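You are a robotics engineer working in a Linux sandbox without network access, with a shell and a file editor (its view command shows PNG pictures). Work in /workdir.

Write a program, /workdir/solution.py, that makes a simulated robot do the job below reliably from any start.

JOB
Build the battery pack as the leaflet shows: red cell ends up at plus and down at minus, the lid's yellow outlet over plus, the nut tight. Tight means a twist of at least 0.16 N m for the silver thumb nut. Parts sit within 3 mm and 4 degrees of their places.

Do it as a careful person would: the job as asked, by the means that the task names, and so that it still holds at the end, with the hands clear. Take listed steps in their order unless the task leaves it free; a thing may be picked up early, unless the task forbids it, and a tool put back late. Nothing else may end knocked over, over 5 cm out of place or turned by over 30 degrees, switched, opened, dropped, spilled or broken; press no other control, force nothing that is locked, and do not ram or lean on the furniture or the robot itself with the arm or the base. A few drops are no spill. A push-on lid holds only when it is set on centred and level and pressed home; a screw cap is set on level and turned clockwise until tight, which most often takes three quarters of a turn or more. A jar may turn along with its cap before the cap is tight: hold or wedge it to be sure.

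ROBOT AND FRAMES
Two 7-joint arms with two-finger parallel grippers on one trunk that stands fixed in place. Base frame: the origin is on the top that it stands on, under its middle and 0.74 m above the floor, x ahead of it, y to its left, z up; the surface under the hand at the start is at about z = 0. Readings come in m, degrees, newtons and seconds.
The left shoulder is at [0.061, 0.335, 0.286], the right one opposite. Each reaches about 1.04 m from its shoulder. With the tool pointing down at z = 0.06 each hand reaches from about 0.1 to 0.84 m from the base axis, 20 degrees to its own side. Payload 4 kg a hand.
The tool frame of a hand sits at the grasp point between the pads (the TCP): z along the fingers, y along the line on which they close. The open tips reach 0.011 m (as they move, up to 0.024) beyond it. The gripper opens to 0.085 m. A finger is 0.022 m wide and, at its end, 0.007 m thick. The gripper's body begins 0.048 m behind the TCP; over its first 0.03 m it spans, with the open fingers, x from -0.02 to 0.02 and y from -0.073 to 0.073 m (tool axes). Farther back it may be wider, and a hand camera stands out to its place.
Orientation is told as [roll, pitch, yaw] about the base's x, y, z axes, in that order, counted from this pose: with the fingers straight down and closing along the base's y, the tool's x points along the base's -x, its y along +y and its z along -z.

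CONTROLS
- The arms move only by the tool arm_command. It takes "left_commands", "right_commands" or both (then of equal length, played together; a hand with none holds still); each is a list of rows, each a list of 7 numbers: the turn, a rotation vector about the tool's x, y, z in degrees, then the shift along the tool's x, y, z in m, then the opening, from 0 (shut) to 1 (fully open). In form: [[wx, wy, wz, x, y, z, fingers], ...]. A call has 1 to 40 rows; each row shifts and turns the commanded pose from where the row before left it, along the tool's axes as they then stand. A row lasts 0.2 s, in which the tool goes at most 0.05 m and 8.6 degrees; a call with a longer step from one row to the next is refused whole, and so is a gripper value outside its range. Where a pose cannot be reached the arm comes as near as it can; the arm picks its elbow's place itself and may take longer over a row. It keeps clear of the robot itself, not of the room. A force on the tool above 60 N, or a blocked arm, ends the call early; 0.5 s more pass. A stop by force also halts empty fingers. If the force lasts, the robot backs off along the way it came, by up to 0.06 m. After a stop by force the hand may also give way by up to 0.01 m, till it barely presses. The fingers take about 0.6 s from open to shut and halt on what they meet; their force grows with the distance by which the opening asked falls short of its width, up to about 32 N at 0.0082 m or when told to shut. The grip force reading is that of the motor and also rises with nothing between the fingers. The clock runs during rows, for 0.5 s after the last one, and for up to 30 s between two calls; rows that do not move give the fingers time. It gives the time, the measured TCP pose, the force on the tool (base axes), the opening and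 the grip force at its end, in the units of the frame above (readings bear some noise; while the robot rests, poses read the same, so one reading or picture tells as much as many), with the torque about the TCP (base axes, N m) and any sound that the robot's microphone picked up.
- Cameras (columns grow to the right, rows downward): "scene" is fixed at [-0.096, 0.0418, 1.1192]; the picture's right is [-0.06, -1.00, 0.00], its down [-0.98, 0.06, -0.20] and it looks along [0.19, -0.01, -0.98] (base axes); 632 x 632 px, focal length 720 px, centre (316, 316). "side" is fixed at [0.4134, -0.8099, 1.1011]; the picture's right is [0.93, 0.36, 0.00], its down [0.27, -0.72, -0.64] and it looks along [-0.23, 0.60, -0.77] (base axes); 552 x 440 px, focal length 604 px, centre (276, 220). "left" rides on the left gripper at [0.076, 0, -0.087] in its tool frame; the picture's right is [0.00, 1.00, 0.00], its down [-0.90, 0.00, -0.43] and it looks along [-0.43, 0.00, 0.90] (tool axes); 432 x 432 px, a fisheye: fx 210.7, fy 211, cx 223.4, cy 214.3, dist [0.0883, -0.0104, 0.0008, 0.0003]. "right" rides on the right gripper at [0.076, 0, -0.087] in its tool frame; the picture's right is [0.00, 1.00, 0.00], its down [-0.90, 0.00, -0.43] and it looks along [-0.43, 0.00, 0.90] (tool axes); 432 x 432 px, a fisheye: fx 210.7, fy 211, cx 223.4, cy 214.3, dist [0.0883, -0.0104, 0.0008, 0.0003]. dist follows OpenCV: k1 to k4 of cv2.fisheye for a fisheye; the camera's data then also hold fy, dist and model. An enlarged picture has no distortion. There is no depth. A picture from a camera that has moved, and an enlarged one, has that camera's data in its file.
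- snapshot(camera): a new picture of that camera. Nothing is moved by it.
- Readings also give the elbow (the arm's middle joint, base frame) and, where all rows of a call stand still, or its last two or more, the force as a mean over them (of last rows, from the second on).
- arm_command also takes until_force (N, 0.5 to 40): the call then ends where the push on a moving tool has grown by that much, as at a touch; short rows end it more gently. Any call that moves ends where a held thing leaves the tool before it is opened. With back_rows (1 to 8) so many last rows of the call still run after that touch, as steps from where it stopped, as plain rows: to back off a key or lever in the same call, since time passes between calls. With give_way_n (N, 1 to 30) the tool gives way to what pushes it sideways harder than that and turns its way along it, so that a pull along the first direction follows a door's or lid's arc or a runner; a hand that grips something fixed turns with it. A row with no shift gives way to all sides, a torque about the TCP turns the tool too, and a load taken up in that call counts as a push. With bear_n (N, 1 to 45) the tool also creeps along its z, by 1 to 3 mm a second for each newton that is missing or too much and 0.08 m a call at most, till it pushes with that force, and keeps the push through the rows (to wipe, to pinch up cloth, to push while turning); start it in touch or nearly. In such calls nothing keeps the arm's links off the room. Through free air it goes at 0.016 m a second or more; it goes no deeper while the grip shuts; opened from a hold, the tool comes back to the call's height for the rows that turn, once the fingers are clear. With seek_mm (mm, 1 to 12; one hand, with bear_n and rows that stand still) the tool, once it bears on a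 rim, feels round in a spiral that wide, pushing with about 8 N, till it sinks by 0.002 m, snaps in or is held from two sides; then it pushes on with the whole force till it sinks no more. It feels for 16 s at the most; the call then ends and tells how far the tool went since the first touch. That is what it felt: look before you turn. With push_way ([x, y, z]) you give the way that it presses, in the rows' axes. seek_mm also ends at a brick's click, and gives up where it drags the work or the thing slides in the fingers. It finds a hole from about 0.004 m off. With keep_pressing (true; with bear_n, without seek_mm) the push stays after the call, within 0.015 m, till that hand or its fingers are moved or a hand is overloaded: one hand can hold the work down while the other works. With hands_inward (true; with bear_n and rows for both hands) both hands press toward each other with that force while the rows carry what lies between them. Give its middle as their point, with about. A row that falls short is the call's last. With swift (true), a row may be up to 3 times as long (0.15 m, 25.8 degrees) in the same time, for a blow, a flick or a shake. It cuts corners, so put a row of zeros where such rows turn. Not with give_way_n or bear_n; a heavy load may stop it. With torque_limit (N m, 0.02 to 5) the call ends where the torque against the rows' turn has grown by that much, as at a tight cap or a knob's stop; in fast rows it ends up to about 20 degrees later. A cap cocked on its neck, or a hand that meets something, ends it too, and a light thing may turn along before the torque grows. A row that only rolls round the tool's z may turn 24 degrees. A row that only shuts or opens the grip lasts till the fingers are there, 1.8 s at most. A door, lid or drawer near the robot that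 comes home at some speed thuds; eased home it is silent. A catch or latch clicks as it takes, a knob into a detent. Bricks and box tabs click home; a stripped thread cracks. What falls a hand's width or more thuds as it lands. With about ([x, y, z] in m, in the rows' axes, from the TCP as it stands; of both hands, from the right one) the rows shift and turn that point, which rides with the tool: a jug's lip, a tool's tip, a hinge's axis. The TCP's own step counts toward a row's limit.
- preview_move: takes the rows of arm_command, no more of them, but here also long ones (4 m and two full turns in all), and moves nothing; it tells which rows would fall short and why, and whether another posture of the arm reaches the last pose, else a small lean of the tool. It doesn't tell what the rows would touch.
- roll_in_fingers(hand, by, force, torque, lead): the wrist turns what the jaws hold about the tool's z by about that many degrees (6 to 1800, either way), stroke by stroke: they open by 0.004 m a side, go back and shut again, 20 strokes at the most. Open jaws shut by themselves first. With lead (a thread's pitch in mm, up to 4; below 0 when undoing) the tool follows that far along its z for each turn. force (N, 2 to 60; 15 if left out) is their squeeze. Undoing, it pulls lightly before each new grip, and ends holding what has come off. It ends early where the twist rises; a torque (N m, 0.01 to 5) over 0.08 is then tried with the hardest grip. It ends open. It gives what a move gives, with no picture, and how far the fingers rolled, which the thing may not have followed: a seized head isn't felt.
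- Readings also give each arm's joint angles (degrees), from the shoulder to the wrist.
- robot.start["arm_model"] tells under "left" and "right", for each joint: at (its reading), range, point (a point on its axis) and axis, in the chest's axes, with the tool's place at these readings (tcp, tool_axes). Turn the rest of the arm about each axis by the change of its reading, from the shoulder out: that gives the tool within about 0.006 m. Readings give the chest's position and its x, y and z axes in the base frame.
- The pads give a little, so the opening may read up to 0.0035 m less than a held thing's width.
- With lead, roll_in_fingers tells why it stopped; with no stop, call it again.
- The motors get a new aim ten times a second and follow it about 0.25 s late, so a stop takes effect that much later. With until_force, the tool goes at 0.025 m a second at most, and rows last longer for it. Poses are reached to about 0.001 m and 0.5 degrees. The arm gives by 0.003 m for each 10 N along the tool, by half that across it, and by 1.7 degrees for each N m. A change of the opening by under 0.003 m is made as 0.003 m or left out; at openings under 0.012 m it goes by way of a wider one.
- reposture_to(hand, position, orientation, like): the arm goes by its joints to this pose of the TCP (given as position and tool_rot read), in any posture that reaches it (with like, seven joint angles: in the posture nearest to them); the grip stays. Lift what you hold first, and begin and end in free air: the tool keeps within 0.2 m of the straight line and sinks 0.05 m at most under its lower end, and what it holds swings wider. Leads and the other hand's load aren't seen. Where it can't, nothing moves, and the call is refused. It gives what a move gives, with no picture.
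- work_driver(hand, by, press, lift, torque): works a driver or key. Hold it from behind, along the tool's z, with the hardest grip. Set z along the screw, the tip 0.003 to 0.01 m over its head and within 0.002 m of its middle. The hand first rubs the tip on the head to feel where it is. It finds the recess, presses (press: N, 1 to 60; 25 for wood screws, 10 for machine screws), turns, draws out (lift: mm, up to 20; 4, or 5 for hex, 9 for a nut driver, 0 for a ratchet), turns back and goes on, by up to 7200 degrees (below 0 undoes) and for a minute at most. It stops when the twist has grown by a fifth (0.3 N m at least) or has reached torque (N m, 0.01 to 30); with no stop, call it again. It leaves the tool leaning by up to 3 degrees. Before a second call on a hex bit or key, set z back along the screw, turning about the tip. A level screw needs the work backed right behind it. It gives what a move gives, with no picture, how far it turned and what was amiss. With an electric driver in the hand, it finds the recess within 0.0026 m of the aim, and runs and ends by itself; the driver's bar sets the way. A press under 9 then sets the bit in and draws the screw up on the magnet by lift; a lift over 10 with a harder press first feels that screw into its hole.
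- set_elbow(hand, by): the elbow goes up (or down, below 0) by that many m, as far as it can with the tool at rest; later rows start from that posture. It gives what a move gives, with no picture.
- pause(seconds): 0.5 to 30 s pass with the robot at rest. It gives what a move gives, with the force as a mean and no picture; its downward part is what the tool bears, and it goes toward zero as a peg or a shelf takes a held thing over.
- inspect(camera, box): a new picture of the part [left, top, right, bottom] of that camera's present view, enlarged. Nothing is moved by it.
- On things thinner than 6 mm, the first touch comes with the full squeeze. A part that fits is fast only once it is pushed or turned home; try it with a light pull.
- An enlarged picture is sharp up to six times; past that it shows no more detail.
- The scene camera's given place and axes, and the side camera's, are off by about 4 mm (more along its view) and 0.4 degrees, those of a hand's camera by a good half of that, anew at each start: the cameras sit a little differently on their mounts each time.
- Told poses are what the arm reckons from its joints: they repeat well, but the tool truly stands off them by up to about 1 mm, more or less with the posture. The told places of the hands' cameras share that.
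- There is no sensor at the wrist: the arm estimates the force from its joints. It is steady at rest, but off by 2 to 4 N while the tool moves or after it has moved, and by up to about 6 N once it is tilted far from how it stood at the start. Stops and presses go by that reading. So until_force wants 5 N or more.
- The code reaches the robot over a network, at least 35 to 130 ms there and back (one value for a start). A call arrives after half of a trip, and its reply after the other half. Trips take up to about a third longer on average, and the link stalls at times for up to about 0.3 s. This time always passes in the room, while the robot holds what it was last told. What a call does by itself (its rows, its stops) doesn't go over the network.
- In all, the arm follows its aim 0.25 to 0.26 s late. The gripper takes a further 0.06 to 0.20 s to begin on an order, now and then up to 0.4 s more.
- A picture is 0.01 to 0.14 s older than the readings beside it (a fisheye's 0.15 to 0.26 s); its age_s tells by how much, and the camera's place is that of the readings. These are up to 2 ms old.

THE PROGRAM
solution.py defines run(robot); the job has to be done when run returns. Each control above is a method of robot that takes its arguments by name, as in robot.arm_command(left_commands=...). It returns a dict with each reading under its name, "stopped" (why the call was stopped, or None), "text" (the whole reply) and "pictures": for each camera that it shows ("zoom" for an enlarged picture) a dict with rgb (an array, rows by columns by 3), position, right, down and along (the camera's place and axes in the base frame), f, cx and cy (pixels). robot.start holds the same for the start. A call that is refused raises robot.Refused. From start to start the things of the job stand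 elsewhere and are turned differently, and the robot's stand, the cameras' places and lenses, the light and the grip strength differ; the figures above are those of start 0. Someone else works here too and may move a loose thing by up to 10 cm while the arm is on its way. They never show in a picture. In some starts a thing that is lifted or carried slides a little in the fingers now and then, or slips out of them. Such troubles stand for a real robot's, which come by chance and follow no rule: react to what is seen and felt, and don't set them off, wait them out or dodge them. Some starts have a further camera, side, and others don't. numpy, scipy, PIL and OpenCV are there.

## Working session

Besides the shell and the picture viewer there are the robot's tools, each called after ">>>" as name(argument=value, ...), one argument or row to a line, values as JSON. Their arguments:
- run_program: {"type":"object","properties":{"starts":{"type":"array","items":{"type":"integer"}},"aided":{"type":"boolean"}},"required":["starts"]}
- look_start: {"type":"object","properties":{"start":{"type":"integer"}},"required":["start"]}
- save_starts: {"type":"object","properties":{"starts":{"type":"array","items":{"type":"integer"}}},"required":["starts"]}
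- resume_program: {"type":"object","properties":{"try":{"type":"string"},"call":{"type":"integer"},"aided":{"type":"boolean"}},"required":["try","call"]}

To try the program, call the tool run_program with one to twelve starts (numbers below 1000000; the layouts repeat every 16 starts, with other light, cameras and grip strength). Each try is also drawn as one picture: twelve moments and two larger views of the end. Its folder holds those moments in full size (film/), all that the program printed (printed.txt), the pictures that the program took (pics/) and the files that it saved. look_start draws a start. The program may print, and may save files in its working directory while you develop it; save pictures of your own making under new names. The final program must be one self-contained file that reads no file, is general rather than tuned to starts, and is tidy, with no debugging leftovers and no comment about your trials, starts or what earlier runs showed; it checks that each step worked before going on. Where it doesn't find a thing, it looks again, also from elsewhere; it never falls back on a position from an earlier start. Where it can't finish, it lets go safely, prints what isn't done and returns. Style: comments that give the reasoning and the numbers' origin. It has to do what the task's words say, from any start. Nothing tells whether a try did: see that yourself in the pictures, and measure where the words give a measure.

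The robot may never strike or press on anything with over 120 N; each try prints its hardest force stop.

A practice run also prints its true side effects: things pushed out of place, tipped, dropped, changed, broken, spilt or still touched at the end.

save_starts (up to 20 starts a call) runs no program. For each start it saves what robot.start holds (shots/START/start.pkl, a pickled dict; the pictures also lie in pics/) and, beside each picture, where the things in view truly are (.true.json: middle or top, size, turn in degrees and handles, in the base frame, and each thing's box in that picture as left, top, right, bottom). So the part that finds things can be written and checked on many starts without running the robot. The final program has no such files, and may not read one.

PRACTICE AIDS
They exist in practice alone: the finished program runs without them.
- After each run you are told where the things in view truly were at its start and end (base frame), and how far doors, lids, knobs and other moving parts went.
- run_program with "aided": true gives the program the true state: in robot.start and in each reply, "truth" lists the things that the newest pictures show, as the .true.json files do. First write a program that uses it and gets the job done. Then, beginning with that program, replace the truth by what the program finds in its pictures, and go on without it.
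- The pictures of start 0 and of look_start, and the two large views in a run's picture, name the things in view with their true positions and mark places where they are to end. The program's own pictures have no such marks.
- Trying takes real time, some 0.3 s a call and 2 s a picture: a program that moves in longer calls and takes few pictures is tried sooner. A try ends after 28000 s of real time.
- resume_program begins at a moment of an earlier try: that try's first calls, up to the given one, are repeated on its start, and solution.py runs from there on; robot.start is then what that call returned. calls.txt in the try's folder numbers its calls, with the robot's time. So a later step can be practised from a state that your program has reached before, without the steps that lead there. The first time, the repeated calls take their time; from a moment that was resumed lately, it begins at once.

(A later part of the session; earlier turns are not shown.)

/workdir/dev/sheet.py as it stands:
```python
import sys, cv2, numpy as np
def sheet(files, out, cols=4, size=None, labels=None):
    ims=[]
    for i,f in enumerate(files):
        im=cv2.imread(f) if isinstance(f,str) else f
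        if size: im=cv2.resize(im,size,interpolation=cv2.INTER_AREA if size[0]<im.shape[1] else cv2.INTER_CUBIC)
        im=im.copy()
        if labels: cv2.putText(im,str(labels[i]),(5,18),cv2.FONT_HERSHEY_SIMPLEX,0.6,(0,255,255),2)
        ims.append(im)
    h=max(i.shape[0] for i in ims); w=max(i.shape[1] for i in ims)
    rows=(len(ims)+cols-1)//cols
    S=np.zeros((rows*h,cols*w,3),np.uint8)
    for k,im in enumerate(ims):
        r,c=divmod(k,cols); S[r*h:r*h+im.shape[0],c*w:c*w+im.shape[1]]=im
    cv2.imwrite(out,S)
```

```bash
cd /workdir; cat dev/src/30_arm.py dev/src/40_bench.py
```

```text
# ---------------------------------------------------------------------- arms

FINGERS_DOWN = np.diag([-1.0, 1, -1])
FULL_OPENING = 0.085
PAD_HALF = 0.011           # half the width of a finger
WRIST = 0.31               # from the TCP back to the wrist's middle, as in the arm's model
UPPER_ARM, FOREARM = 0.42, 0.315
CARRY_HEIGHT = 0.108       # hand and load travel above the post, the highest thing on the mat


class Setback(Exception):
    """A try at a step has come to nothing; the step is taken up anew."""


def tip_length(width):
    """How far the fingertips reach beyond the TCP at this opening."""
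    return np.interp(width, [0, 0.03, 0.045, 0.065, 0.085], [0.024, 0.023, 0.0215, 0.0175, 0.011])


def finger_boxes(width):
    """Tip, finger and links of either side, as (low, high) corners in the tool frame."""
    gap, tip = width / 2, tip_length(width)
    boxes = [((-PAD_HALF, gap, tip - 0.007), (PAD_HALF, gap + 0.0075, tip)),
             ((-PAD_HALF, gap, tip - 0.037), (PAD_HALF, gap + 0.015, tip - 0.007)),
             ((-0.0195, gap + 0.002, -0.048), (0.0195, gap + 0.031, tip - 0.033))]
    return boxes + [((x0, -y0, z0), (x1, -y1, z1)) for (x0, y0, z0), (x1, y1, z1) in boxes]


BODY_BOXES = [((-0.020, -0.068, -0.100), (0.020, 0.068, -0.048)),    # palm and knuckles
              ((-0.038, -0.040, -0.170), (0.038, 0.040, -0.080)),    # motor
              ((0.040, -0.016, -0.122), (0.096, 0.016, -0.080)),     # camera
              ((-0.056, -0.020, -0.122), (-0.030, 0.020, -0.083)),   # its plug
              ((0.030, -0.046, -0.168), (0.075, 0.046, -0.142)),     # the wrist's sensor
              ((-0.042, -0.042, -0.360), (0.042, 0.042, -0.170))]    # wrist


def skin(box, spacing, margin):
    """Points on a box's faces, each with the distance that it is to keep from things."""
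    lines = [np.linspace(a, b, 2 + int(abs(b - a) / spacing)) for a, b in zip(*box)]
    points = np.array(list(itertools.product(*lines)))
    points = points[(np.isclose(points, box[0]) | np.isclose(points, box[1])).any(1)]
    return np.c_[points, np.full(len(points), margin)]


BODY_SKIN = np.vstack([skin(box, 0.022, 0.005) for box in BODY_BOXES])


@functools.cache
def hand_skin(width):
    return np.vstack([skin(box, 0.009, 0.0005) for box in finger_boxes(width)] + [BODY_SKIN])


class Room:
    """What is in the way: boxes and upright cylinders, each as (pose, low, high, is round)."""

    def __init__(self, solids):
        low, high = (np.array([solid[i] for solid in solids], float) for i in (1, 2))
        self.inverse = inv(np.array([solid[0] for solid in solids]) @ pose((low + high) / 2))
        self.half = (high - low)[:, :, None] / 2
        self.is_round = np.array([solid[3] for solid in solids])

    def distance(self, points):
        """Each point's distance from the nearest solid; below 0 inside."""
        local = self.inverse[:, :3, :3] @ points.T + self.inverse[:, :3, 3:]
        radial = np.hypot(local[self.is_round, 0], local[self.is_round, 1])
        local[self.is_round, 0], local[self.is_round, 1] = radial, 0
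        excess = abs(local) - self.half
        return (norm(np.maximum(excess, 0), axis=1) + np.minimum(excess.max(1), 0)).min(0)

    def clearance(self, tool, outline):
        """The room to spare round the outline at this pose of the tool; below 0 where it does not fit."""
        points = carried(tool, outline[:, :3])
        if np.any(points[:, 2] < outline[:, 3]):
            return -1.0
        return (self.distance(points) - outline[:, 3]).min()


def solid(thing):
    return thing.pose, thing.model.low, thing.model.high, thing.model.is_round


def tool_pose(place, yaw, lean=np.zeros(3)):
    """Fingers down, turned by `yaw`, then leaned by a level rotation vector."""
    return pose(place, Rotation.from_rotvec(lean, degrees=True).as_matrix() @ turn(Z, yaw) @ FINGERS_DOWN)


def lean_of(tool):
    across = np.array([tool[1, 2], -tool[0, 2], 0])
    return unit(across) * np.degrees(np.arctan2(norm(across), -tool[2, 2]))


def yaw_of(tool):
    upright = tool[:3, :3] @ FINGERS_DOWN
    return np.degrees(np.arctan2(upright[1, 0] - upright[0, 1], upright[0, 0] + upright[1, 1]))


def straight(start, end, stride=0.03):
    """Poses from start to end, the short way, no further apart than a row may go."""
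    step = np.r_[end[:3, 3] - start[:3, 3], turn_vector(end[:3, :3] @ start[:3, :3].T)]
    count = int(max(norm(step[:3]) / stride, norm(step[3:]) / 8)) + 1
    return list(nudged(start, np.outer(np.arange(1, count + 1) / count, step)))


class Arm:
    """One arm, with the pose that it was last told (`aim`) and what it holds (`load`)."""

    def __init__(self, rig, side):
        self.rig, self.side = rig, side
        start = rig.robot.start
        self.shoulder = np.add(start["chest position"], start["arm_model"][side]["point"][1])
        self.aim, self.opening, self.ordered = self.tool, FULL_OPENING, FULL_OPENING
        self.load = None    # a Thing, with its pose in the tool frame
        self.shell = None   # the shell as this arm reckons it, once it has looked
        self.camera = Camera(rig.robot, side, self.blinds, self)

    def reading(self, name):
        return np.array(self.rig.readings[f"{self.side}_{name}"], float)

    @property
    def tool(self):
        rotation = Rotation.from_euler("xyz", self.reading("tool_rot"), degrees=True).as_matrix()
        return pose(self.reading("position"), rotation @ FINGERS_DOWN)

    def blinds(self):
        """The corners of the parts of the hand that its camera sees."""
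        boxes = finger_boxes(float(self.reading("grip_width"))) + [((-0.02, -0.068, -0.078), (0.02, 0.068, -0.048))]
        return [carried(self.tool, corners(*box)) for box in boxes]

    def outline(self):
        """Points on the hand and its load, in the tool frame."""
        points = hand_skin(round(self.opening, 3))
        return np.vstack([points, load_skin(self.load)]) if self.load else points

    # What the arm can reach. These are rough rules for choosing among many
    # poses; preview_move has the last word on those that are chosen.

    def wrist(self, tool):
        return tool[:3, 3] - WRIST * tool[:3, 2] - self.shoulder

    def twist(self, tool):
        """About how far the last joint is turned: 0 with the camera facing away from the shoulder."""
        return wrapped(180 + yaw_of(tool) - bearing(self.wrist(tool)))

    def strain(self, tool):
        """A cost for nearing the joints' ends; infinite beyond them."""
        wrist = self.wrist(tool)
        span, twist = norm(wrist), abs(self.twist(tool))
        if not 0.25 < span < 0.728 or norm(wrist[:2]) < 0.12 or twist > 165:
            return np.inf
        along = (span ** 2 + UPPER_ARM ** 2 - FOREARM ** 2) / (2 * span)
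        elbow = along * wrist / span + np.sqrt(UPPER_ARM ** 2 - along ** 2) * unit(Z - wrist * wrist[2] / span ** 2)
        if angle(wrist - elbow, tool[:3, 2]) > 112:
            return np.inf
        return (twist / 125) ** 4 + max(0, 0.28 - span, span - 0.69) * 30

    def rows(self, path):
        path = [self.aim, *path]
        moves = [inv(a) @ b for a, b in zip(path, path[1:])]
        order = self.ordered / FULL_OPENING
        return {f"{self.side}_commands": [[*map(float, turn_vector(move[:3, :3])), *map(float, move[:3, 3]), order]
                                          for move in moves]}

    def can_follow(self, path):
        """Whether the robot says that the path is in reach and clear of itself."""
        keep = np.linspace(0, len(path) - 1, min(len(path), 40)).round().astype(int)
        try:
            reply = self.rig.robot.preview_move(**self.rows([path[i] for i in keep]))
        except self.rig.robot.Refused:
            return False
        return "every row is in reach" in reply["text"]

    def hover(self, tool, room, outline):
        """The pose above this one at which the hand may travel."""
        lowest = carried(tool, outline[:, :3])[:, 2].min()
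        above = shifted(tool, max(0, CARRY_HEIGHT - lowest) * Z)
        while room.clearance(above, outline) < 0.006 and above[2, 3] < 0.4:
            above = shifted(above, 0.015 * Z)
        return above

    def crossing(self, start, end, arched):
        """Poses from start to end, straight or round the shoulder, that never wind the wrist past its end."""
        twist = self.twist(start)
        if start is self.aim or apart(start, self.aim) < 0.001:
            # Near half a turn only the joint's reading tells which way it is wound.
            joint = self.reading("joint angles")[6] * (1 if self.side == "right" else -1)
            twist = joint + wrapped(twist - joint) if abs(twist) > 120 and start[2, 2] < -0.9 else twist
        spin = self.twist(end) - twist + wrapped(bearing(self.wrist(end)) - bearing(self.wrist(start)))
        a, b = start[:3, 3] - self.shoulder, end[:3, 3] - self.shoulder
        sweep = wrapped(bearing(b) - bearing(a)) * arched
        b = turn(Z, -sweep) @ b
        leans = lean_of(start), lean_of(end)
        length = norm(b - a) + abs(np.radians(sweep)) * max(norm(a[:2]), norm(b[:2]))
        count = int(max(length / 0.03, (abs(spin) + norm(leans[1] - leans[0])) / 8)) + 1
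        return [tool_pose(self.shoulder + turn(Z, sweep * t) @ (a + (b - a) * t), yaw_of(start) + spin * t,
                          leans[0] + (leans[1] - leans[0]) * t) for t in np.arange(1, count + 1) / count]

    def routes(self, start, end, room, outline):
        """Ways from one pose in free air to another that touch nothing, the low ones first."""
        for height, arched in itertools.product((0, 0.22, 0.28, 0.36), (False, True)):
            a, b = (shifted(p, max(0, height - p[2, 3]) * Z) for p in (start, end))
            across = self.crossing(a, b, arched)
            if all(0.25 < norm(self.wrist(p)) < 0.73 and norm(self.wrist(p)[:2]) > 0.11
                   and room.clearance(p, outline) > 0.004 for p in across):
                yield straight(start, a) + across + straight(b, end)

    # Moving.

    def follow(self, path, **options):
        """Plays the path and returns why it was stopped, or None."""
        for first in range(0, len(path), 40):
            leg = path[first:first + 40]
            stopped = self.rig.call("arm_command", **self.rows(leg), **options)
            self.aim = self.tool if stopped else leg[-1]
            if self.load and self.reading("grip_width") < self.opening - 0.005:
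                name, self.load = self.load.model.name, None
                raise Setback(f"the {name} slipped out of the fingers")
            if stopped:
                return stopped
        return None

    def move(self, path):
        """Follows a path through free air and comes to rest at its end."""
        end = path[-1]
        for _ in range(3):
            # The arm lags by 0.25 s and the pictures by as much again.
            stopped = self.follow(path + [end] * 3)
            if stopped:
                raise Setback(f"the {self.side} arm was stopped: {stopped}")
            error = np.r_[self.tool[:3, 3] - end[:3, 3], turn_vector(self.tool[:3, :3] @ end[:3, :3].T)]
            if norm(error[:3]) < 0.0012 and norm(error[3:]) < 0.8:
                # Part of the error is chance and part has crept into the aim.
                self.aim = nudged(end, error / 2)
                return
            self.aim = self.tool
            if norm(error[:3]) > 0.02:
                break
            path = straight(self.aim, end)
        raise Setback(f"the {self.side} arm did not reach its goal")

    def travel(self, goal, room):
        """Goes to a pose in free air; tells whether there was a way."""
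        outline = self.outline()
        start = self.hover(self.aim, room, outline)
        for route in itertools.islice(self.routes(start, goal, room, outline), 4):
            path = straight(self.aim, start) + route
            if self.can_follow(path):
                self.move(path)
                return True
        return False

    def rise(self, room):
        self.move(straight(self.aim, self.hover(self.aim, room, self.outline()), 0.02))

    def lower(self, goal, force=9):
        """Goes down to the goal, gently, or till it meets something; tells whether it did meet."""
        met = self.follow(straight(self.aim, goal, 0.01), until_force=force) is not None
        if met:   # the aim stays on the way down
            self.aim = shifted(goal, (self.tool[2, 3] - goal[2, 3]) * Z)
        return met

    def set_fingers(self, width):
        if width > 0:
            self.load = None
        self.opening = self.ordered = min(width, FULL_OPENING)
        self.follow([self.aim] * 3)

    def grip(self, width):
        """Shuts the fingers; tells whether they stopped on something of that width."""
        self.set_fingers(0)
        self.opening = width
        return -0.004 < self.reading("grip_width") - width < 0.002


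def load_skin(load):
    points = skin((load.model.low, load.model.high), 0.02, 0.0)
    return np.c_[carried(load.pose, points[:, :3]), points[:, 3]]


class Rig:
    """The robot, with its latest readings."""

    def __init__(self, robot):
        self.robot, self.readings = robot, robot.start
        self.arms = [Arm(self, "right"), Arm(self, "left")]
        self.cameras = [Camera(robot, name, self.blinds) for name in ("scene", "side")
                        if name in robot.start["pictures"]]

    def blinds(self):
        """The corners of boxes that lie within the arms' links."""
        cube, boxes = corners([-0.03] * 3, [0.03] * 3), []
        for arm in self.arms:
            joints = [arm.shoulder * [1, 1, 0], arm.shoulder, arm.reading("elbow"),
                      *carried(arm.tool, [-WRIST * Z, -0.06 * Z])]
            boxes += [np.vstack([a + cube, b + cube]) for a, b in zip(joints, joints[1:])]
        return boxes

    def call(self, control, **arguments):
        self.readings = getattr(self.robot, control)(**arguments)
        return self.readings["stopped"]


# --------------------------------------------------------------------- bench

PARTS = (CELL, SPACER, LID, NUT)
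THREAD = 0.006   # the nut is set on this far above its seat; the pitch is 1 mm

# Where each part ends, in the shell's frame, whose x points to the outer plus.
SEATS = [Thing(CELL, pose([x, 0, 0.009], resting(Z if k % 2 == 0 else -Z)), floor=SHELL_TOP)
         for k, x in enumerate(HOLES)]
SEATS += [Thing(SPACER, pose(0.0275 * Z)), Thing(LID, pose(0.045 * Z)), Thing(NUT, pose(0.0625 * Z))]

# The robot's own foot, the plate on it, its pole and the arms' bases.
ROBOT_SOLIDS = [(np.eye(4), (-0.052, -0.052, 0), (0.052, 0.052, 0.09), True),
                (np.eye(4), (-0.09, -0.02, 0.085), (0.08, 0.02, 0.106), False),
                (np.eye(4), (-0.03, -0.03, 0), (0.03, 0.03, 0.6), True),
                (pose([0.06, 0.33, 0]), (-0.06, -0.06, 0), (0.06, 0.06, 0.35), True),
                (pose([0.06, -0.33, 0]), (-0.06, -0.06, 0), (0.06, 0.06, 0.35), True)]


def seated_at(seat, shell):
    return Thing(seat.model, shell.pose @ seat.pose, floor=seat.floor)


class Bench:
    """What is believed to be where."""

    def __init__(self):
        self.shell, self.rack, self.leaflets = None, None, []
        self.loose = []     # parts that are not yet in the pack, with their matches as weights
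        self.filled = []    # seats
        self.mirages = []   # matches that a closer look did not bear out

    def open_seats(self, model):
        return [seat for seat in SEATS if seat.model is model and seat not in self.filled]

    def candidates(self, model):
        things = sorted((thing for thing in self.loose if thing.model is model), key=lambda t: -t.match)
        return things[:len(self.open_seats(model))]

    def is_complete(self):
        return bool(self.rack and self.leaflets) and all(
            len(self.candidates(model)) == len(self.open_seats(model)) for model in PARTS)

    def room(self, without=None):
        things = [self.rack, *self.leaflets, *self.loose]
        solids = list(ROBOT_SOLIDS)
        if self.shell:
            things += [self.shell] + [seated_at(seat, self.shell) for seat in self.filled]
            foot = pose(-SHELL_TOP * Z) @ self.shell.pose
            solids += [(foot, (-0.078, -0.026, 0), (0.078, 0.026, SHELL_FOOT), False),   # the plate
                       (foot, (-0.061, -0.019, 0), (0.061, 0.019, 0.012), False),        # its rim
                       (foot, (-0.005, -0.005, 0), (0.005, 0.005, POST_TOP), True)]
        if not self.leaflets:   # till one is seen, it may stand anywhere beyond the work
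            front = self.shell.place[0] + 0.2 if self.shell else 0.45
            solids.append((np.eye(4), (front + 0.05, -2, 0), (2, 2, 0.27), False))
        return Room(solids + [solid(thing) for thing in things if thing and thing is not without])

    def supports(self):
        """What a part may lie on or stand in: (thing, height of its top, depth of its holes)."""
        supports = [(self.shell, SHELL_TOP, 0.026)] + [(self.rack, RACK_TOP, 0.024)] * bool(self.rack)
        if len(self.filled) >= 4:
            top = 0.086 if len(self.filled) >= 6 else 0.078
            supports[0] = (self.shell, top, 0)
        return supports

    def is_plausible(self, thing, view):
        """Whether a match is in the work area and is no drawing, nor a glint on another thing."""
        x, y = thing.place[:2] - self.shell.place[:2]
        if abs(y) > 0.5 or not -0.4 < x < 0.4:
            return False
        seated = [seated_at(seat, self.shell) for seat in self.filled]
        if any(other.model is thing.model and clash(thing, other) for other in seated):
            return False
        covers = list(self.leaflets)
        if thing.model is NUT:
            covers += [other for other in self.loose + seated if other.model is CELL]
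        sight = thing.place + np.outer(np.arange(0.02, 0.4, 0.005), unit(view.eye - thing.place))
        return not covers or Room([solid(cover) for cover in covers]).distance(sight).min() > 0

    def note_leaflets(self, view):
        found = [thing for thing in detect_leaflets(view, self.shell) if thing.match > LEAFLET.least]
        self.leaflets = distinct(self.leaflets + found)

    def note(self, view, close=False):
        """Takes in and returns the parts that the view shows; what it should show and doesn't loses weight."""
        seen = []
        racks = detect(view, RACK, expected=[self.rack.place] if self.rack else [], most=0 if close else 8)
        for rack in racks[:1]:
            whole = view.shows(carried(rack.pose, corners(RACK.low, RACK.high))).mean() > 0.8
            if rack.match > RACK.least and whole and self.is_plausible(rack, view):
                self.rack = rack
        for model in PARTS:
            if not self.open_seats(model):
                continue
            known = [thing for thing in self.loose if thing.model is model and view.shows(thing.place)[0]]
            found = detect(view, model, self.supports(), [thing.place for thing in known], most=5 if close else 10)
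            for thing in found:
                if not close and any(mirage.model is model and clash(thing, mirage) for mirage in self.mirages):
                    thing.match /= 2
            found = [thing for thing in found if thing.match > model.least and self.is_plausible(thing, view)]
            for thing in known:
                thing.match *= 0.6 if close else 0.8
            self.loose = [thing for thing in self.loose if thing.match > 0.15 and not any(
                thing.model is model and clash(thing, new) for new in found)] + found
            seen += found
        return seen

    def forget(self, thing):
        self.loose = [other for other in self.loose if other is not thing]
```

```bash
cd /workdir; cat dev/src/50_plan.py; cat dev/debug.py dev/vl.py dev/vs.py
```

```text
# ------------------------------------------------------------------ planning
# A plan is one grip and the place to which it takes the part. The hand may
# lean about the line on which it closes, so one plan can turn a part by a
# quarter turn: gripped leaning one way, set down leaning the other.

LEANS = (0, 6, -6, 12, -12, 18, -18, 25, -25, 35, -35, 45, -45, 55, -55, 65, -65)
SIDE_GAP = 0.006   # between pad and part before the grip


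@dataclasses.dataclass(eq=False)
class Plan:
    arm: Arm
    part: Thing
    grip: np.ndarray      # the tool's pose in the part's frame
    width: float
    up: np.ndarray        # the part's direction that is to point up
    moves_left: int       # after this one; 0 if this one seats the part
    seat: Thing = None
    place: np.ndarray = None   # where the part's origin is to go
    across: float = 0.0        # the bearing of the tool's y there

    @property
    def tool(self):
        return self.part.pose @ self.grip

    @property
    def opening(self):
        return min(self.width + 2 * SIDE_GAP, FULL_OPENING)

    @property
    def load(self):
        return Thing(self.part.model, inv(self.grip))

    def release(self, load):
        """The tool's pose that brings the load, as it sits in the fingers, to its place."""
        rotation = resting(load.pose[:3, :3] @ self.up)
        rotation = turn(Z, self.across - bearing(rotation[:, 1])) @ rotation
        return pose(self.place - rotation @ load.place, rotation)


def seat_ups(seat):
    return [Z, -Z] if seat.model is SPACER else [seat.up]


def turns_needed(model, up, seats):
    """Quarter turns from resting with `up` up to the way that a seat takes it."""
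    best = max(up @ wanted for seat in seats for wanted in seat_ups(seat))
    # A bar is too long to be gripped by its ends, so from its side it goes by way of its end.
    on_side = not model.is_round and abs(up[1]) > 0.7
    return 0 if best > 0.85 else 2 if best < -0.5 or on_side else 1


def rest_height(model, up):
    if model.is_round and abs(up[2]) < 0.5:
        return model.high[0]
    return -(corners(model.low, model.high) @ up).min()


def holds(part):
    """Ways to pinch the part: (cost, closing direction, width, point between the pads)."""
    model, size = part.model, part.model.high - part.model.low
    if model.is_round:
        level = unit(np.cross(Z, part.up + 1e-6 * X))
        points = [(0, 0.0)]
        if model is CELL:   # near its top, if it stands, so that the fingers stay out of its hole
            points = [(0, 0.016 * np.sign(part.up[2]))] if abs(part.up[2]) > 0.7 else [(0, 0.0), (1, 0.018), (1, -0.018)]
        ways = [(cost, axis, size[0], z * Z) for cost, z in points
                for axis in turn(Z, np.arange(0.0, 180, 15)) @ level]
        ways.append((2, Z, size[2], (model.low + model.high) / 2))
    else:
        ways = [(40 * abs(x), Y, size[1], x * X) for x in (0, 0.02, -0.02, 0.04, -0.04)]
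        ways += [(40 * abs(x), Z, -2 * model.low[2], x * X) for x in (0, 0.02, -0.02)]
    return [way for way in ways if abs(way[1] @ part.up) < 0.35]


def shallower(grip, width, up, height):
    """The grip raised along `up` till the fingertips clear a surface `height` under the part's origin."""
    tips = [(x, y, tip_length(width)) for x in (-PAD_HALF, PAD_HALF) for y in (-width / 2 - 0.013, width / 2 + 0.013)]
    return shifted(grip, max(0, 0.002 - height - (carried(grip, tips) @ up).min()) * up)


def grips(part, seats):
    """All grips that get the part on, or at least elsewhere: (cost, grip, width, up, moves left)."""
    model = part.model
    turns = turns_needed(model, part.up, seats)
    underside = min(part.place[2], -(model.edges[:, :3] @ part.up).min()) if part.floor < 0 else 1.0
    for cost, axis, width, point in holds(part):
        if not model.is_round:
            ups = [up for up in (*np.eye(3), *-np.eye(3)) if abs(up @ axis) < 0.1]
        elif axis is Z:
            ups = [unit(part.up * [1, 1, 0])]
        else:
            ups = [Z, -Z, np.cross(axis, Z), np.cross(Z, axis)]
        ups = [(up, turns_needed(model, up, seats)) for up in ups]
        ups = [(up, left) for up, left in ups if left < turns or (left == turns and up @ part.up > 0.7)]
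        down = unit(axis * (part.up @ axis) - part.up)
        for lean, z in zip(LEANS, turn(axis, np.array(LEANS, float)) @ down):
            for (up, left), y in itertools.product(ups, (axis, -axis)):
                end_lean = angle(z, -up)
                if end_lean > 66:
                    continue
                # The tips pass 12 mm beyond the point, or as far as the table lets them.
                grip = pose(point + (0.012 - tip_length(width)) * z, np.c_[np.cross(y, z), y, z])
                grip = shallower(shallower(grip, width, part.up, underside), width, up, rest_height(model, up))
                x, _, depth = carried(inv(grip), point)
                hold = min(PAD_HALF - abs(x), tip_length(width) - depth)
                if hold < -0.002:
                    continue
                price = cost + (lean ** 2 + end_lean ** 2) / 900 + (abs(lean) + end_lean) / 20
                price += 800 * max(0, 0.003 - hold)
                yield price + 30 * (left + 1), grip, width, up, left + 1
                if left == 0 and model is not NUT and end_lean < 26:
                    yield price, grip, width, up, 0
                elif left == 0 and end_lean < 1:
                    # The wrist turns the nut, so it must be held straight, and
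                    # high enough for the tips to stay off the lid.
                    yield price, shallower(grip, width, up, rest_height(model, up) - 0.003), width, up, 0


def cramped(clearance):
    """A cost for passing close to other things; infinite where there is no room."""
    return np.inf if clearance < 0 else 4 * max(0, 1 - clearance / 0.012) ** 2


def pose_cost(arm, tool, room, opening):
    """The cost of going down to this pose; infinite if the hand cannot."""
    cost = arm.strain(tool) + arm.strain(shifted(tool, 0.11 * Z)) / 4
    for lift in (0, 0.025, 0.05):
        if cost < np.inf:
            cost += cramped(room.clearance(shifted(tool, lift * Z), hand_skin(round(opening, 3)))) / (1 + 80 * lift)
    return cost


def free_spots(arm, bench, room, model):
    """Points on the bare table, in easy reach and well away from everything, the best first."""
    x, y, _ = bench.shell.place
    spots = np.array([(a, b, 0.0) for a in np.arange(x - 0.16, x + 0.2, 0.02) for b in np.arange(y - 0.3, y + 0.31, 0.02)])
    space = np.minimum(room.distance(spots + 0.003 * Z), room.distance(spots + 0.09 * Z))
    radius = norm((spots - arm.shoulder)[:, :2], axis=1)
    cost = 60 * np.maximum(0, 0.11 - space) + 3 * norm(spots - bench.shell.place, axis=1) + 8 * abs(radius - 0.45)
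    chosen = []
    for i in np.argsort(cost):
        if (space[i] > model.high[0] + 0.03 and 0.28 < radius[i] < 0.66 and spots[i, 0] > 0.08
                and all(norm(spots[i] - spot) > 0.05 for _, spot in chosen)):
            chosen.append((cost[i], spots[i]))
    return chosen[:8]


def endings(plan, load, bench, room, spots):
    """The plan with each place to which it can take the load, as (cost, plan), the best first."""
    arm, model = plan.arm, load.model
    if plan.moves_left:
        places = [(cost, None, spot + rest_height(model, plan.up) * Z, across)
                  for cost, spot in spots for across in range(0, 360, 30)]
    else:
        # The fingers only find room on either side of the row.
        row = bearing(arm.shell.pose[:3, 0])
        places = [(0, seat, carried(arm.shell.pose, seat.place) + THREAD * (model is NUT) * Z, row + side)
                  for seat in bench.open_seats(model) if any(up @ plan.up > 0.9 for up in seat_ups(seat))
                  for side in (range(0, 360, 30) if model is NUT else (90, -90))]
    found = []
    for cost, seat, place, across in places:
        if len(found) >= 3 and plan.moves_left and cost > found[2][0]:
            break
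        ending = dataclasses.replace(plan, seat=seat, place=place, across=across)
        tool = ending.release(load)
        if seat and model is LID and (tool @ load.pose)[:3, 0] @ arm.shell.pose[:3, 0] < 0:
            continue
        if seat and model is NUT:   # leave the wrist room to turn clockwise
            cost += abs(arm.twist(tool) - 70) / 15
        cost += pose_cost(arm, tool, room, plan.opening)
        if cost < np.inf:
            found = sorted(found + [(cost, ending)], key=lambda pair: pair[0])
    return found[:3]


def plans(part, arms, bench):
    """Plans for the part, the best first. `arms` gives a cost for each arm that may be used.

    Only the plan at the head of the queue is checked for room and given its
    ending; it then queues again with its full cost.
    """
    room, itself = bench.room(without=part), Room([solid(part)])
    spots = {arm: free_spots(arm, bench, room, part.model) for arm in arms}
    tickets, queue, tried = itertools.count(), [], 0
    for cost, *details in grips(part, bench.open_seats(part.model)):
        queue += [(cost + price, next(tickets), Plan(arm, part, *details)) for arm, price in arms.items()]
    heapq.heapify(queue)
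    while queue and tried < 400:
        cost, _, plan = heapq.heappop(queue)
        if plan.place is not None:
            yield plan
            continue
        cost += pose_cost(plan.arm, plan.tool, room, plan.opening)
        if cost == np.inf or itself.distance(carried(plan.tool, BODY_SKIN[:, :3])).min() < 0.004:
            continue
        tried += plan.moves_left > 0
        for price, ending in endings(plan, plan.load, bench, room, spots[plan.arm])[:2]:
            heapq.heappush(queue, (cost + price, next(tickets), ending))


def is_feasible(plan, bench):
    """Whether the robot agrees that the arm can carry out the whole plan from where it is."""
    arm = plan.arm
    empty = hand_skin(round(plan.opening, 3))
    path, at = [], arm.aim
    for goal, room, outline in ((plan.tool, bench.room(), empty),
                                (plan.release(plan.load), bench.room(plan.part), np.vstack([empty, load_skin(plan.load)]))):
        start, end = arm.hover(at, room, outline), arm.hover(goal, room, outline)
        route = next(arm.routes(start, end, room, outline), None)
        if route is None:
            return False
        path += straight(at, start) + route + straight(end, goal)
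        at = goal
    return arm.can_follow(path)




# ======================= dev overlay =======================
import time as _time, pickle as _pickle, os as _os
_S = dict(n=0, rig=None, truth=None, t0=_time.time())
np.set_printoptions(suppress=True, linewidth=200)
_NAMES={'cell':'green cell','spacer':'blue cell spacer','lid':'black contact lid','nut':'silver thumb nut','shell':'white pack shell','rack':'wooden cell rack','leaflet':'leaflet'}
_LOG = open('log.txt','a') if __name__ != 'solution' or 'runs' in _os.getcwd() or _os.getcwd() != '/workdir' else None
def _log(*a):
    print('[%5.1f c%d r%3.0f]' % (_S['rig'].readings['time'], _S.get('calls',0), _time.time()-_S['t0']), *a, flush=True, file=_LOG)
def _mm(v): return np.round(np.asarray(v)*1000,1)
def _T(t): return 'None' if t is None else '%s m%.2f %s up%s b%.1f' % (t.model.name, t.match, _mm(t.place), np.round(t.up,2), bearing(t.pose[:3,0]))
def _true(t):
    c=[q for q in _S['truth'] or [] if q['name']==_NAMES[t.model.name]]
    if not c: return ''
    q=min(c,key=lambda q:norm(q['centre']-t.place)); return '| true %s tilt %s yaw %s'%(q['centre'],q['tilt'],q['yaw'])
def _draw(view, things, tag):
    im=np.clip(view.rgb,0,255).astype(np.uint8)[:,:,::-1].copy(); im[view.shown==0]=im[view.shown==0]//2+np.uint8([0,0,50])
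    for t in things:
        if t is None: continue
        at=facing(t.model,t.pose,view.eye); e=t.model.edges; P=carried(at,e[:,:3]); tw=view.eye-P
        vis=(np.maximum(*[(e[:,i:i+3]@at[:3,:3].T*tw).sum(1) for i in(6,9)])>0)&(P[:,2]>t.floor)
        for u,v in np.clip(view.project(P[vis]),-99,9999): cv2.circle(im,(int(round(u)),int(round(v))),1,(0,255,255),-1)
        u,v=view.project(t.place)[0]; cv2.putText(im,'%s %.2f'%(t.model.name[:2],t.match),(int(np.clip(u,0,im.shape[1]-70))+8,int(np.clip(v,15,im.shape[0]))),cv2.FONT_HERSHEY_SIMPLEX,.5,(255,0,255),2)
    cv2.putText(im,'%d %s'%(view.n,tag),(5,im.shape[0]-8),cv2.FONT_HERSHEY_SIMPLEX,.6,(255,255,0),2)
    cv2.imwrite('v%03d_%s.jpg'%(view.n,tag),im)
def _wrap(owner, name, after=None, before=None):
    f = globals()[name] if owner is None else getattr(owner, name)
    def g(*a, **k):
        if before: before(*a, **k)
        r = f(*a, **k)
        if after: after(r, *a, **k)
        return r
    if owner is None: globals()[name] = g
    else: setattr(owner, name, g)
class _Spy:
    def __init__(s, robot): s.__dict__['r'] = robot
    def __getattr__(s, name):
        f = getattr(s.r, name)
        if name in ('start', 'Refused'): return f
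        def g(**k):
            _S['calls'] = _S.get('calls', 0) + 1
            r = f(**k)
            if name == 'inspect': _S['truth'] = r.get('truth'); _S['pic'] = r['pictures']['zoom']
            if name == 'preview_move' and 'every row is in reach' not in r['text']: _log('  preview:', r['text'][:170].replace('\n',' '))
            if r.get('stopped') or 'seek_mm' in k:
                h = 'left' if 'left_commands' in k else 'right'
                _log('  stop:', str(r.get('stopped')).replace('stopped in ','').replace('on the tool changed by as much as was asked; the commanded pose now lies on the row','')[:50], r[h+'_position'], 'F', r[h+'_wrist_force'], 'T', r[h+'_wrist_torque'], 'w', r[h+'_grip_width'])
            for l in r.get('text','').split('\n'):
                if name != 'preview_move' and name != 'inspect' and l and not l.startswith(('left_','right_','chest','time','stopped','right joints','left joints')): _log('  text:', l[:200])
            return r
        return g
def _keep(view, cam, box, focus):
    _S['n'] += 1; view.n = _S['n']; _S['view'] = view
    pic = dict(_S['pic']); ok, png = cv2.imencode('.png', np.asarray(pic['rgb'])); pic['rgb'] = png
    _pickle.dump(dict(pic=pic, focus=focus, mount=cam.mount, gains=cam.gains, blinds=cam.blinds(), truth=_S['truth'], camera=cam.name,
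                      tool=cam.arm.tool if cam.arm else None, load=(cam.arm.load.model.name, cam.arm.load.pose) if cam.arm and cam.arm.load else None,
                      shell=cam.arm.shell.pose if cam.arm and cam.arm.shell else None), open('v%03d.pkl' % view.n, 'wb'))
_wrap(Camera, 'enlarged', _keep)
_wrap(Rig, '__init__', lambda r, s, robot: _S.update(rig=s))
def _noted(r, s, view, close=False):
    _draw(view, r + [s.rack], 'close' if close else 'survey')
    _log(' note v%d' % view.n, ' '.join('%s%.2f(%d,%d,%d)' % (t.model.name[0], t.match, *(t.place*1000)) for t in r), 'complete' if s.is_complete() else '')
_wrap(Bench, 'note', _noted)
_wrap(Bench, 'note_leaflets', lambda r, s, view: (_draw(view, s.leaflets+[s.shell], 'leaf'), _log(' leaflets', [_T(t) for t in s.leaflets])))
_wrap(None, 'refined', lambda r, view, part: _log(' refined v%d' % view.n, _T(r), _true(r)))
def _held(r, view, load, tool):
    if r is None: _log(' held v%d None' % view.n); _draw(view, [Thing(load.model, tool@load.pose)], 'heldnone'); return
    t = Thing(r.model, tool@r.pose); t.match = r.match = view.match(t); _draw(view, [t], 'held')
    _log(' held v%d %s m%.2f d%s turn%s' % (view.n, r.model.name, r.match, _mm(r.place-load.place), np.round(turn_vector(swing(load.pose[:3,2], r.pose[:3,2])),1)), _mm(t.place), _true(t))
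_wrap(None, 'as_held', _held)
def _seat(r, view, seat, shell):
    t = seated_at(seat, shell); t.pose = shifted(t.pose, (r or 0)*Z); t.match = view.match(t); _draw(view, [t], 'seat')
    _log(' seat v%d %s h=%s m%.2f' % (view.n, seat.model.name, None if r is None else round(r*1000,1), t.match), _true(t))
_wrap(None, 'height_over_seat', _seat)
_wrap(None, 'plus_lead', lambda r, view, shell: (_draw(view, [Thing(SHELL, shell, view.match(Thing(SHELL, shell)))], 'calib'), _S.setdefault('lead', []).append(round(float(r),2))))
_wrap(Job, 'calibrate', lambda r, s, arm: _log('calibrated', arm.side, _T(arm.shell), 'mount', _mm(arm.camera.mount[:3,3]), np.round(turn_vector(arm.camera.mount[:3,:3]),2), 'gains', np.round(arm.camera.gains,2), 'lead', _S.pop('lead'), _true(arm.shell)))
def _P(p):
    rel = p.release(p.load)
    return '%s %s left=%d pick yaw %.0f lean %.0f tw %.0f z %.1f -> %s yaw %.0f lean %.0f tw %.0f' % (p.arm.side, p.part.model.name, p.moves_left, yaw_of(p.tool), norm(lean_of(p.tool)), p.arm.twist(p.tool), p.tool[2,3]*1000, _mm(p.place), yaw_of(rel), norm(lean_of(rel)), p.arm.twist(rel))
_wrap(Job, 'choose', lambda r, s, model: _log('PLAN', _P(r)))
_wrap(Job, 'adapted', lambda r, s, plan, may_seat: r is not plan and _log('ADAPTED', _P(r)))
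_wrap(Job, 'pick', lambda r, s, plan: _log(' picked w', plan.arm.reading('grip_width'), 'N', plan.arm.reading('grasp_force'), 'q', plan.arm.reading('joint angles')))
_wrap(Job, 'set_in', lambda r, s, plan: _log(' set_in', r, 'off', _mm(plan.arm.tool[:3,3]-plan.release(plan.arm.load)[:3,3])))
_wrap(Job, 'stroke', lambda r, s, w: _log(' stroke %.0f twist %.2f' % r))
_wrap(Setback, '__init__', lambda r, s, why: _log('SETBACK', why))
_plain_run = run
def run(robot):
    _plain_run(_Spy(robot))
    _log('END')
import sys,glob,pickle,time,re; sys.path.insert(0,'/workdir/dev')
from prog import *
from sheet import sheet
np.set_printoptions(suppress=True, linewidth=200)
M={m.name:m for m in (CELL,SPACER,LID,NUT,SHELL,RACK)}
NAMES={'cell':'green cell','spacer':'blue cell spacer','lid':'black contact lid','nut':'silver thumb nut','shell':'white pack shell','rack':'wooden cell rack','leaflet':'leaflet'}
def load(run,n=None):
    f=run if n is None else glob.glob('/workdir/runs/'+run+'*')[0]+'/v%03d.pkl'%n
    d=pickle.load(open(f,'rb')); pic=dict(d['pic']); pic['rgb']=cv2.imdecode(pic['rgb'],-1)
    v=View(pic,d['focus'],d['mount'],d['gains'],d['blinds']); v.d=d; v.pic=pic; v.tool=d['tool']
    v.load=Thing(M[d['load'][0]],d['load'][1]) if d['load'] else None
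    v.shell=Thing(SHELL,d['shell']) if d['shell'] is not None else None
    return v
def img(v,k=1,mask=True):
    im=np.clip(v.rgb,0,255).astype(np.uint8)[:,:,::-1].copy()
    if mask: im[v.shown==0]=im[v.shown==0]//4*3+np.uint8([0,0,30])
    return cv2.resize(im,None,fx=k,fy=k,interpolation=cv2.INTER_CUBIC)
def draw(im,view,t,col=(0,255,255),k=1,label=True):
    at=facing(t.model,t.pose,view.eye); e=t.model.edges
    P=carried(at,e[:,:3]); tw=view.eye-P
    vis=(np.maximum(*[(e[:,i:i+3]@at[:3,:3].T*tw).sum(1) for i in(6,9)])>0)&(P[:,2]>t.floor)
    for u,v in np.clip(view.project(P[vis]),-99,9999): cv2.circle(im,(int(round((u+.5)*k-.5)),int(round((v+.5)*k-.5))),1,col,-1)
    u,v=view.project(t.place)[0]*k
    if label: cv2.putText(im,'%s %.2f'%(t.model.name[:2],view.match(t)),(int(np.clip(u,0,im.shape[1]-70))+8,int(np.clip(v,15,im.shape[0]))),cv2.FONT_HERSHEY_SIMPLEX,.5,(255,0,255),2)
    return im
def mm(v): return np.round(np.asarray(v)*1000,1)
def true(v,t):
    c=[q for q in v.d['truth'] or [] if q['name']==NAMES[t.model.name]]
    return min(c,key=lambda q:norm(q['centre']-t.place)) if c else None
import sys,glob; sys.path.insert(0,'/workdir/dev')
from sheet import *
d=glob.glob('/workdir/runs/'+sys.argv[1]+'*')[0]; fs=[]
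for n in sys.argv[2:]:
    fs+=sorted(glob.glob(d+'/v%03d_*.jpg'%int(n))) if n.isdigit() else sorted(glob.glob(d+'/v*_'+n+'.jpg'))
sheet(fs[:20],'/workdir/view/a.png',4 if len(fs)<13 else 5,(400,400) if len(fs)<13 else (340,340))
```

```bash
cd /workdir; ls runs; ls runs/015_start5 | head -150 | tr '\n' ' '; python3 dev/vs.py 015_start5 1 2 3 52; cat dev/sheet.py
```

```text
002_start15
003_start2
004_start15
005_start13
005_start7
006_start13
007_start5
008_start5
009_start5
010_start21
013_start0
014_start0
015_start13
015_start2
015_start5
015_start6
016_start6
calls.txt film film.png pics printed.txt solution.py v001.pkl v002.pkl v003.pkl v003_leaf.jpg v004.pkl v005.pkl v005_survey.jpg v006.pkl v006_survey.jpg v007.pkl v007_calib.jpg v008.pkl v008_calib.jpg v009.pkl v009_calib.jpg v010.pkl v010_calib.jpg v011.pkl v011_calib.jpg v012.pkl v012_calib.jpg v013.pkl v013_calib.jpg v014.pkl v014_calib.jpg v015.pkl v015_close.jpg v016.pkl v017.pkl v017_seat.jpg v018.pkl v018_survey.jpg v019.pkl v019_survey.jpg v020.pkl v020_close.jpg v021.pkl v022.pkl v022_held.jpg v023.pkl v023_seat.jpg v024.pkl v024_close.jpg v025.pkl v026.pkl v026_held.jpg v027.pkl v027_seat.jpg v028.pkl v028_close.jpg v029.pkl v030.pkl v030_seat.jpg v031.pkl v031_survey.jpg v032.pkl v032_close.jpg v033.pkl v034.pkl v034_held.jpg v035.pkl v035_close.jpg v036.pkl v037.pkl v037_held.jpg v038.pkl v038_seat.jpg v039.pkl v039_close.jpg v040.pkl v041.pkl v041_held.jpg v042.pkl v042_close.jpg v043.pkl v044.pkl v044_held.jpg v045.pkl v045_close.jpg v046.pkl v047.pkl v047_held.jpg v048.pkl v048_seat.jpg v049.pkl v049_close.jpg v050.pkl v051.pkl v051_seat.jpg v052.pkl v052_survey.jpg v053.pkl v053_close.jpg v054.pkl v055.pkl v055_held.jpg v056.pkl v056_seat.jpg v057.pkl v057_seat.jpg v058.pkl v058_survey.jpg v059.pkl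 v059_close.jpg v060.pkl v061.pkl v061_seat.jpg v062.pkl v062_survey.jpg v063.pkl v063_close.jpg v064.pkl v065.pkl v065_seat.jpg v066.pkl v066_survey.jpg v067.pkl v067_close.jpg v068.pkl v069.pkl v069_held.jpg v070.pkl v070_seat.jpg v071.pkl v071_close.jpg v072.pkl v073.pkl v073_held.jpg v074.pkl v074_seat.jpg v075.pkl v075_seat.jpg v076.pkl v076_seat.jpg import sys, cv2, numpy as np
def sheet(files, out, cols=4, size=None, labels=None):
    ims=[]
    for i,f in enumerate(files):
        im=cv2.imread(f) if isinstance(f,str) else f
        if size: im=cv2.resize(im,size,interpolation=cv2.INTER_AREA if size[0]<im.shape[1] else cv2.INTER_CUBIC)
        im=im.copy()
        if labels: cv2.putText(im,str(labels[i]),(5,18),cv2.FONT_HERSHEY_SIMPLEX,0.6,(0,255,255),2)
        ims.append(im)
    h=max(i.shape[0] for i in ims); w=max(i.shape[1] for i in ims)
    rows=(len(ims)+cols-1)//cols
    S=np.zeros((rows*h,cols*w,3),np.uint8)
    for k,im in enumerate(ims):
        r,c=divmod(k,cols); S[r*h:r*h+im.shape[0],c*w:c*w+im.shape[1]]=im
    cv2.imwrite(out,S)
```

```bash
cd /workdir; python3 -c "
import sys; sys.path.insert(0,'dev')
from sheet import *
d='runs/015_start5/'
sheet([d+'v003_leaf.jpg',d+'v005_survey.jpg',d+'v006_survey.jpg',d+'v052_survey.jpg'],'view/a.png',2,(640,640))"
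```

```text
(no output)
```

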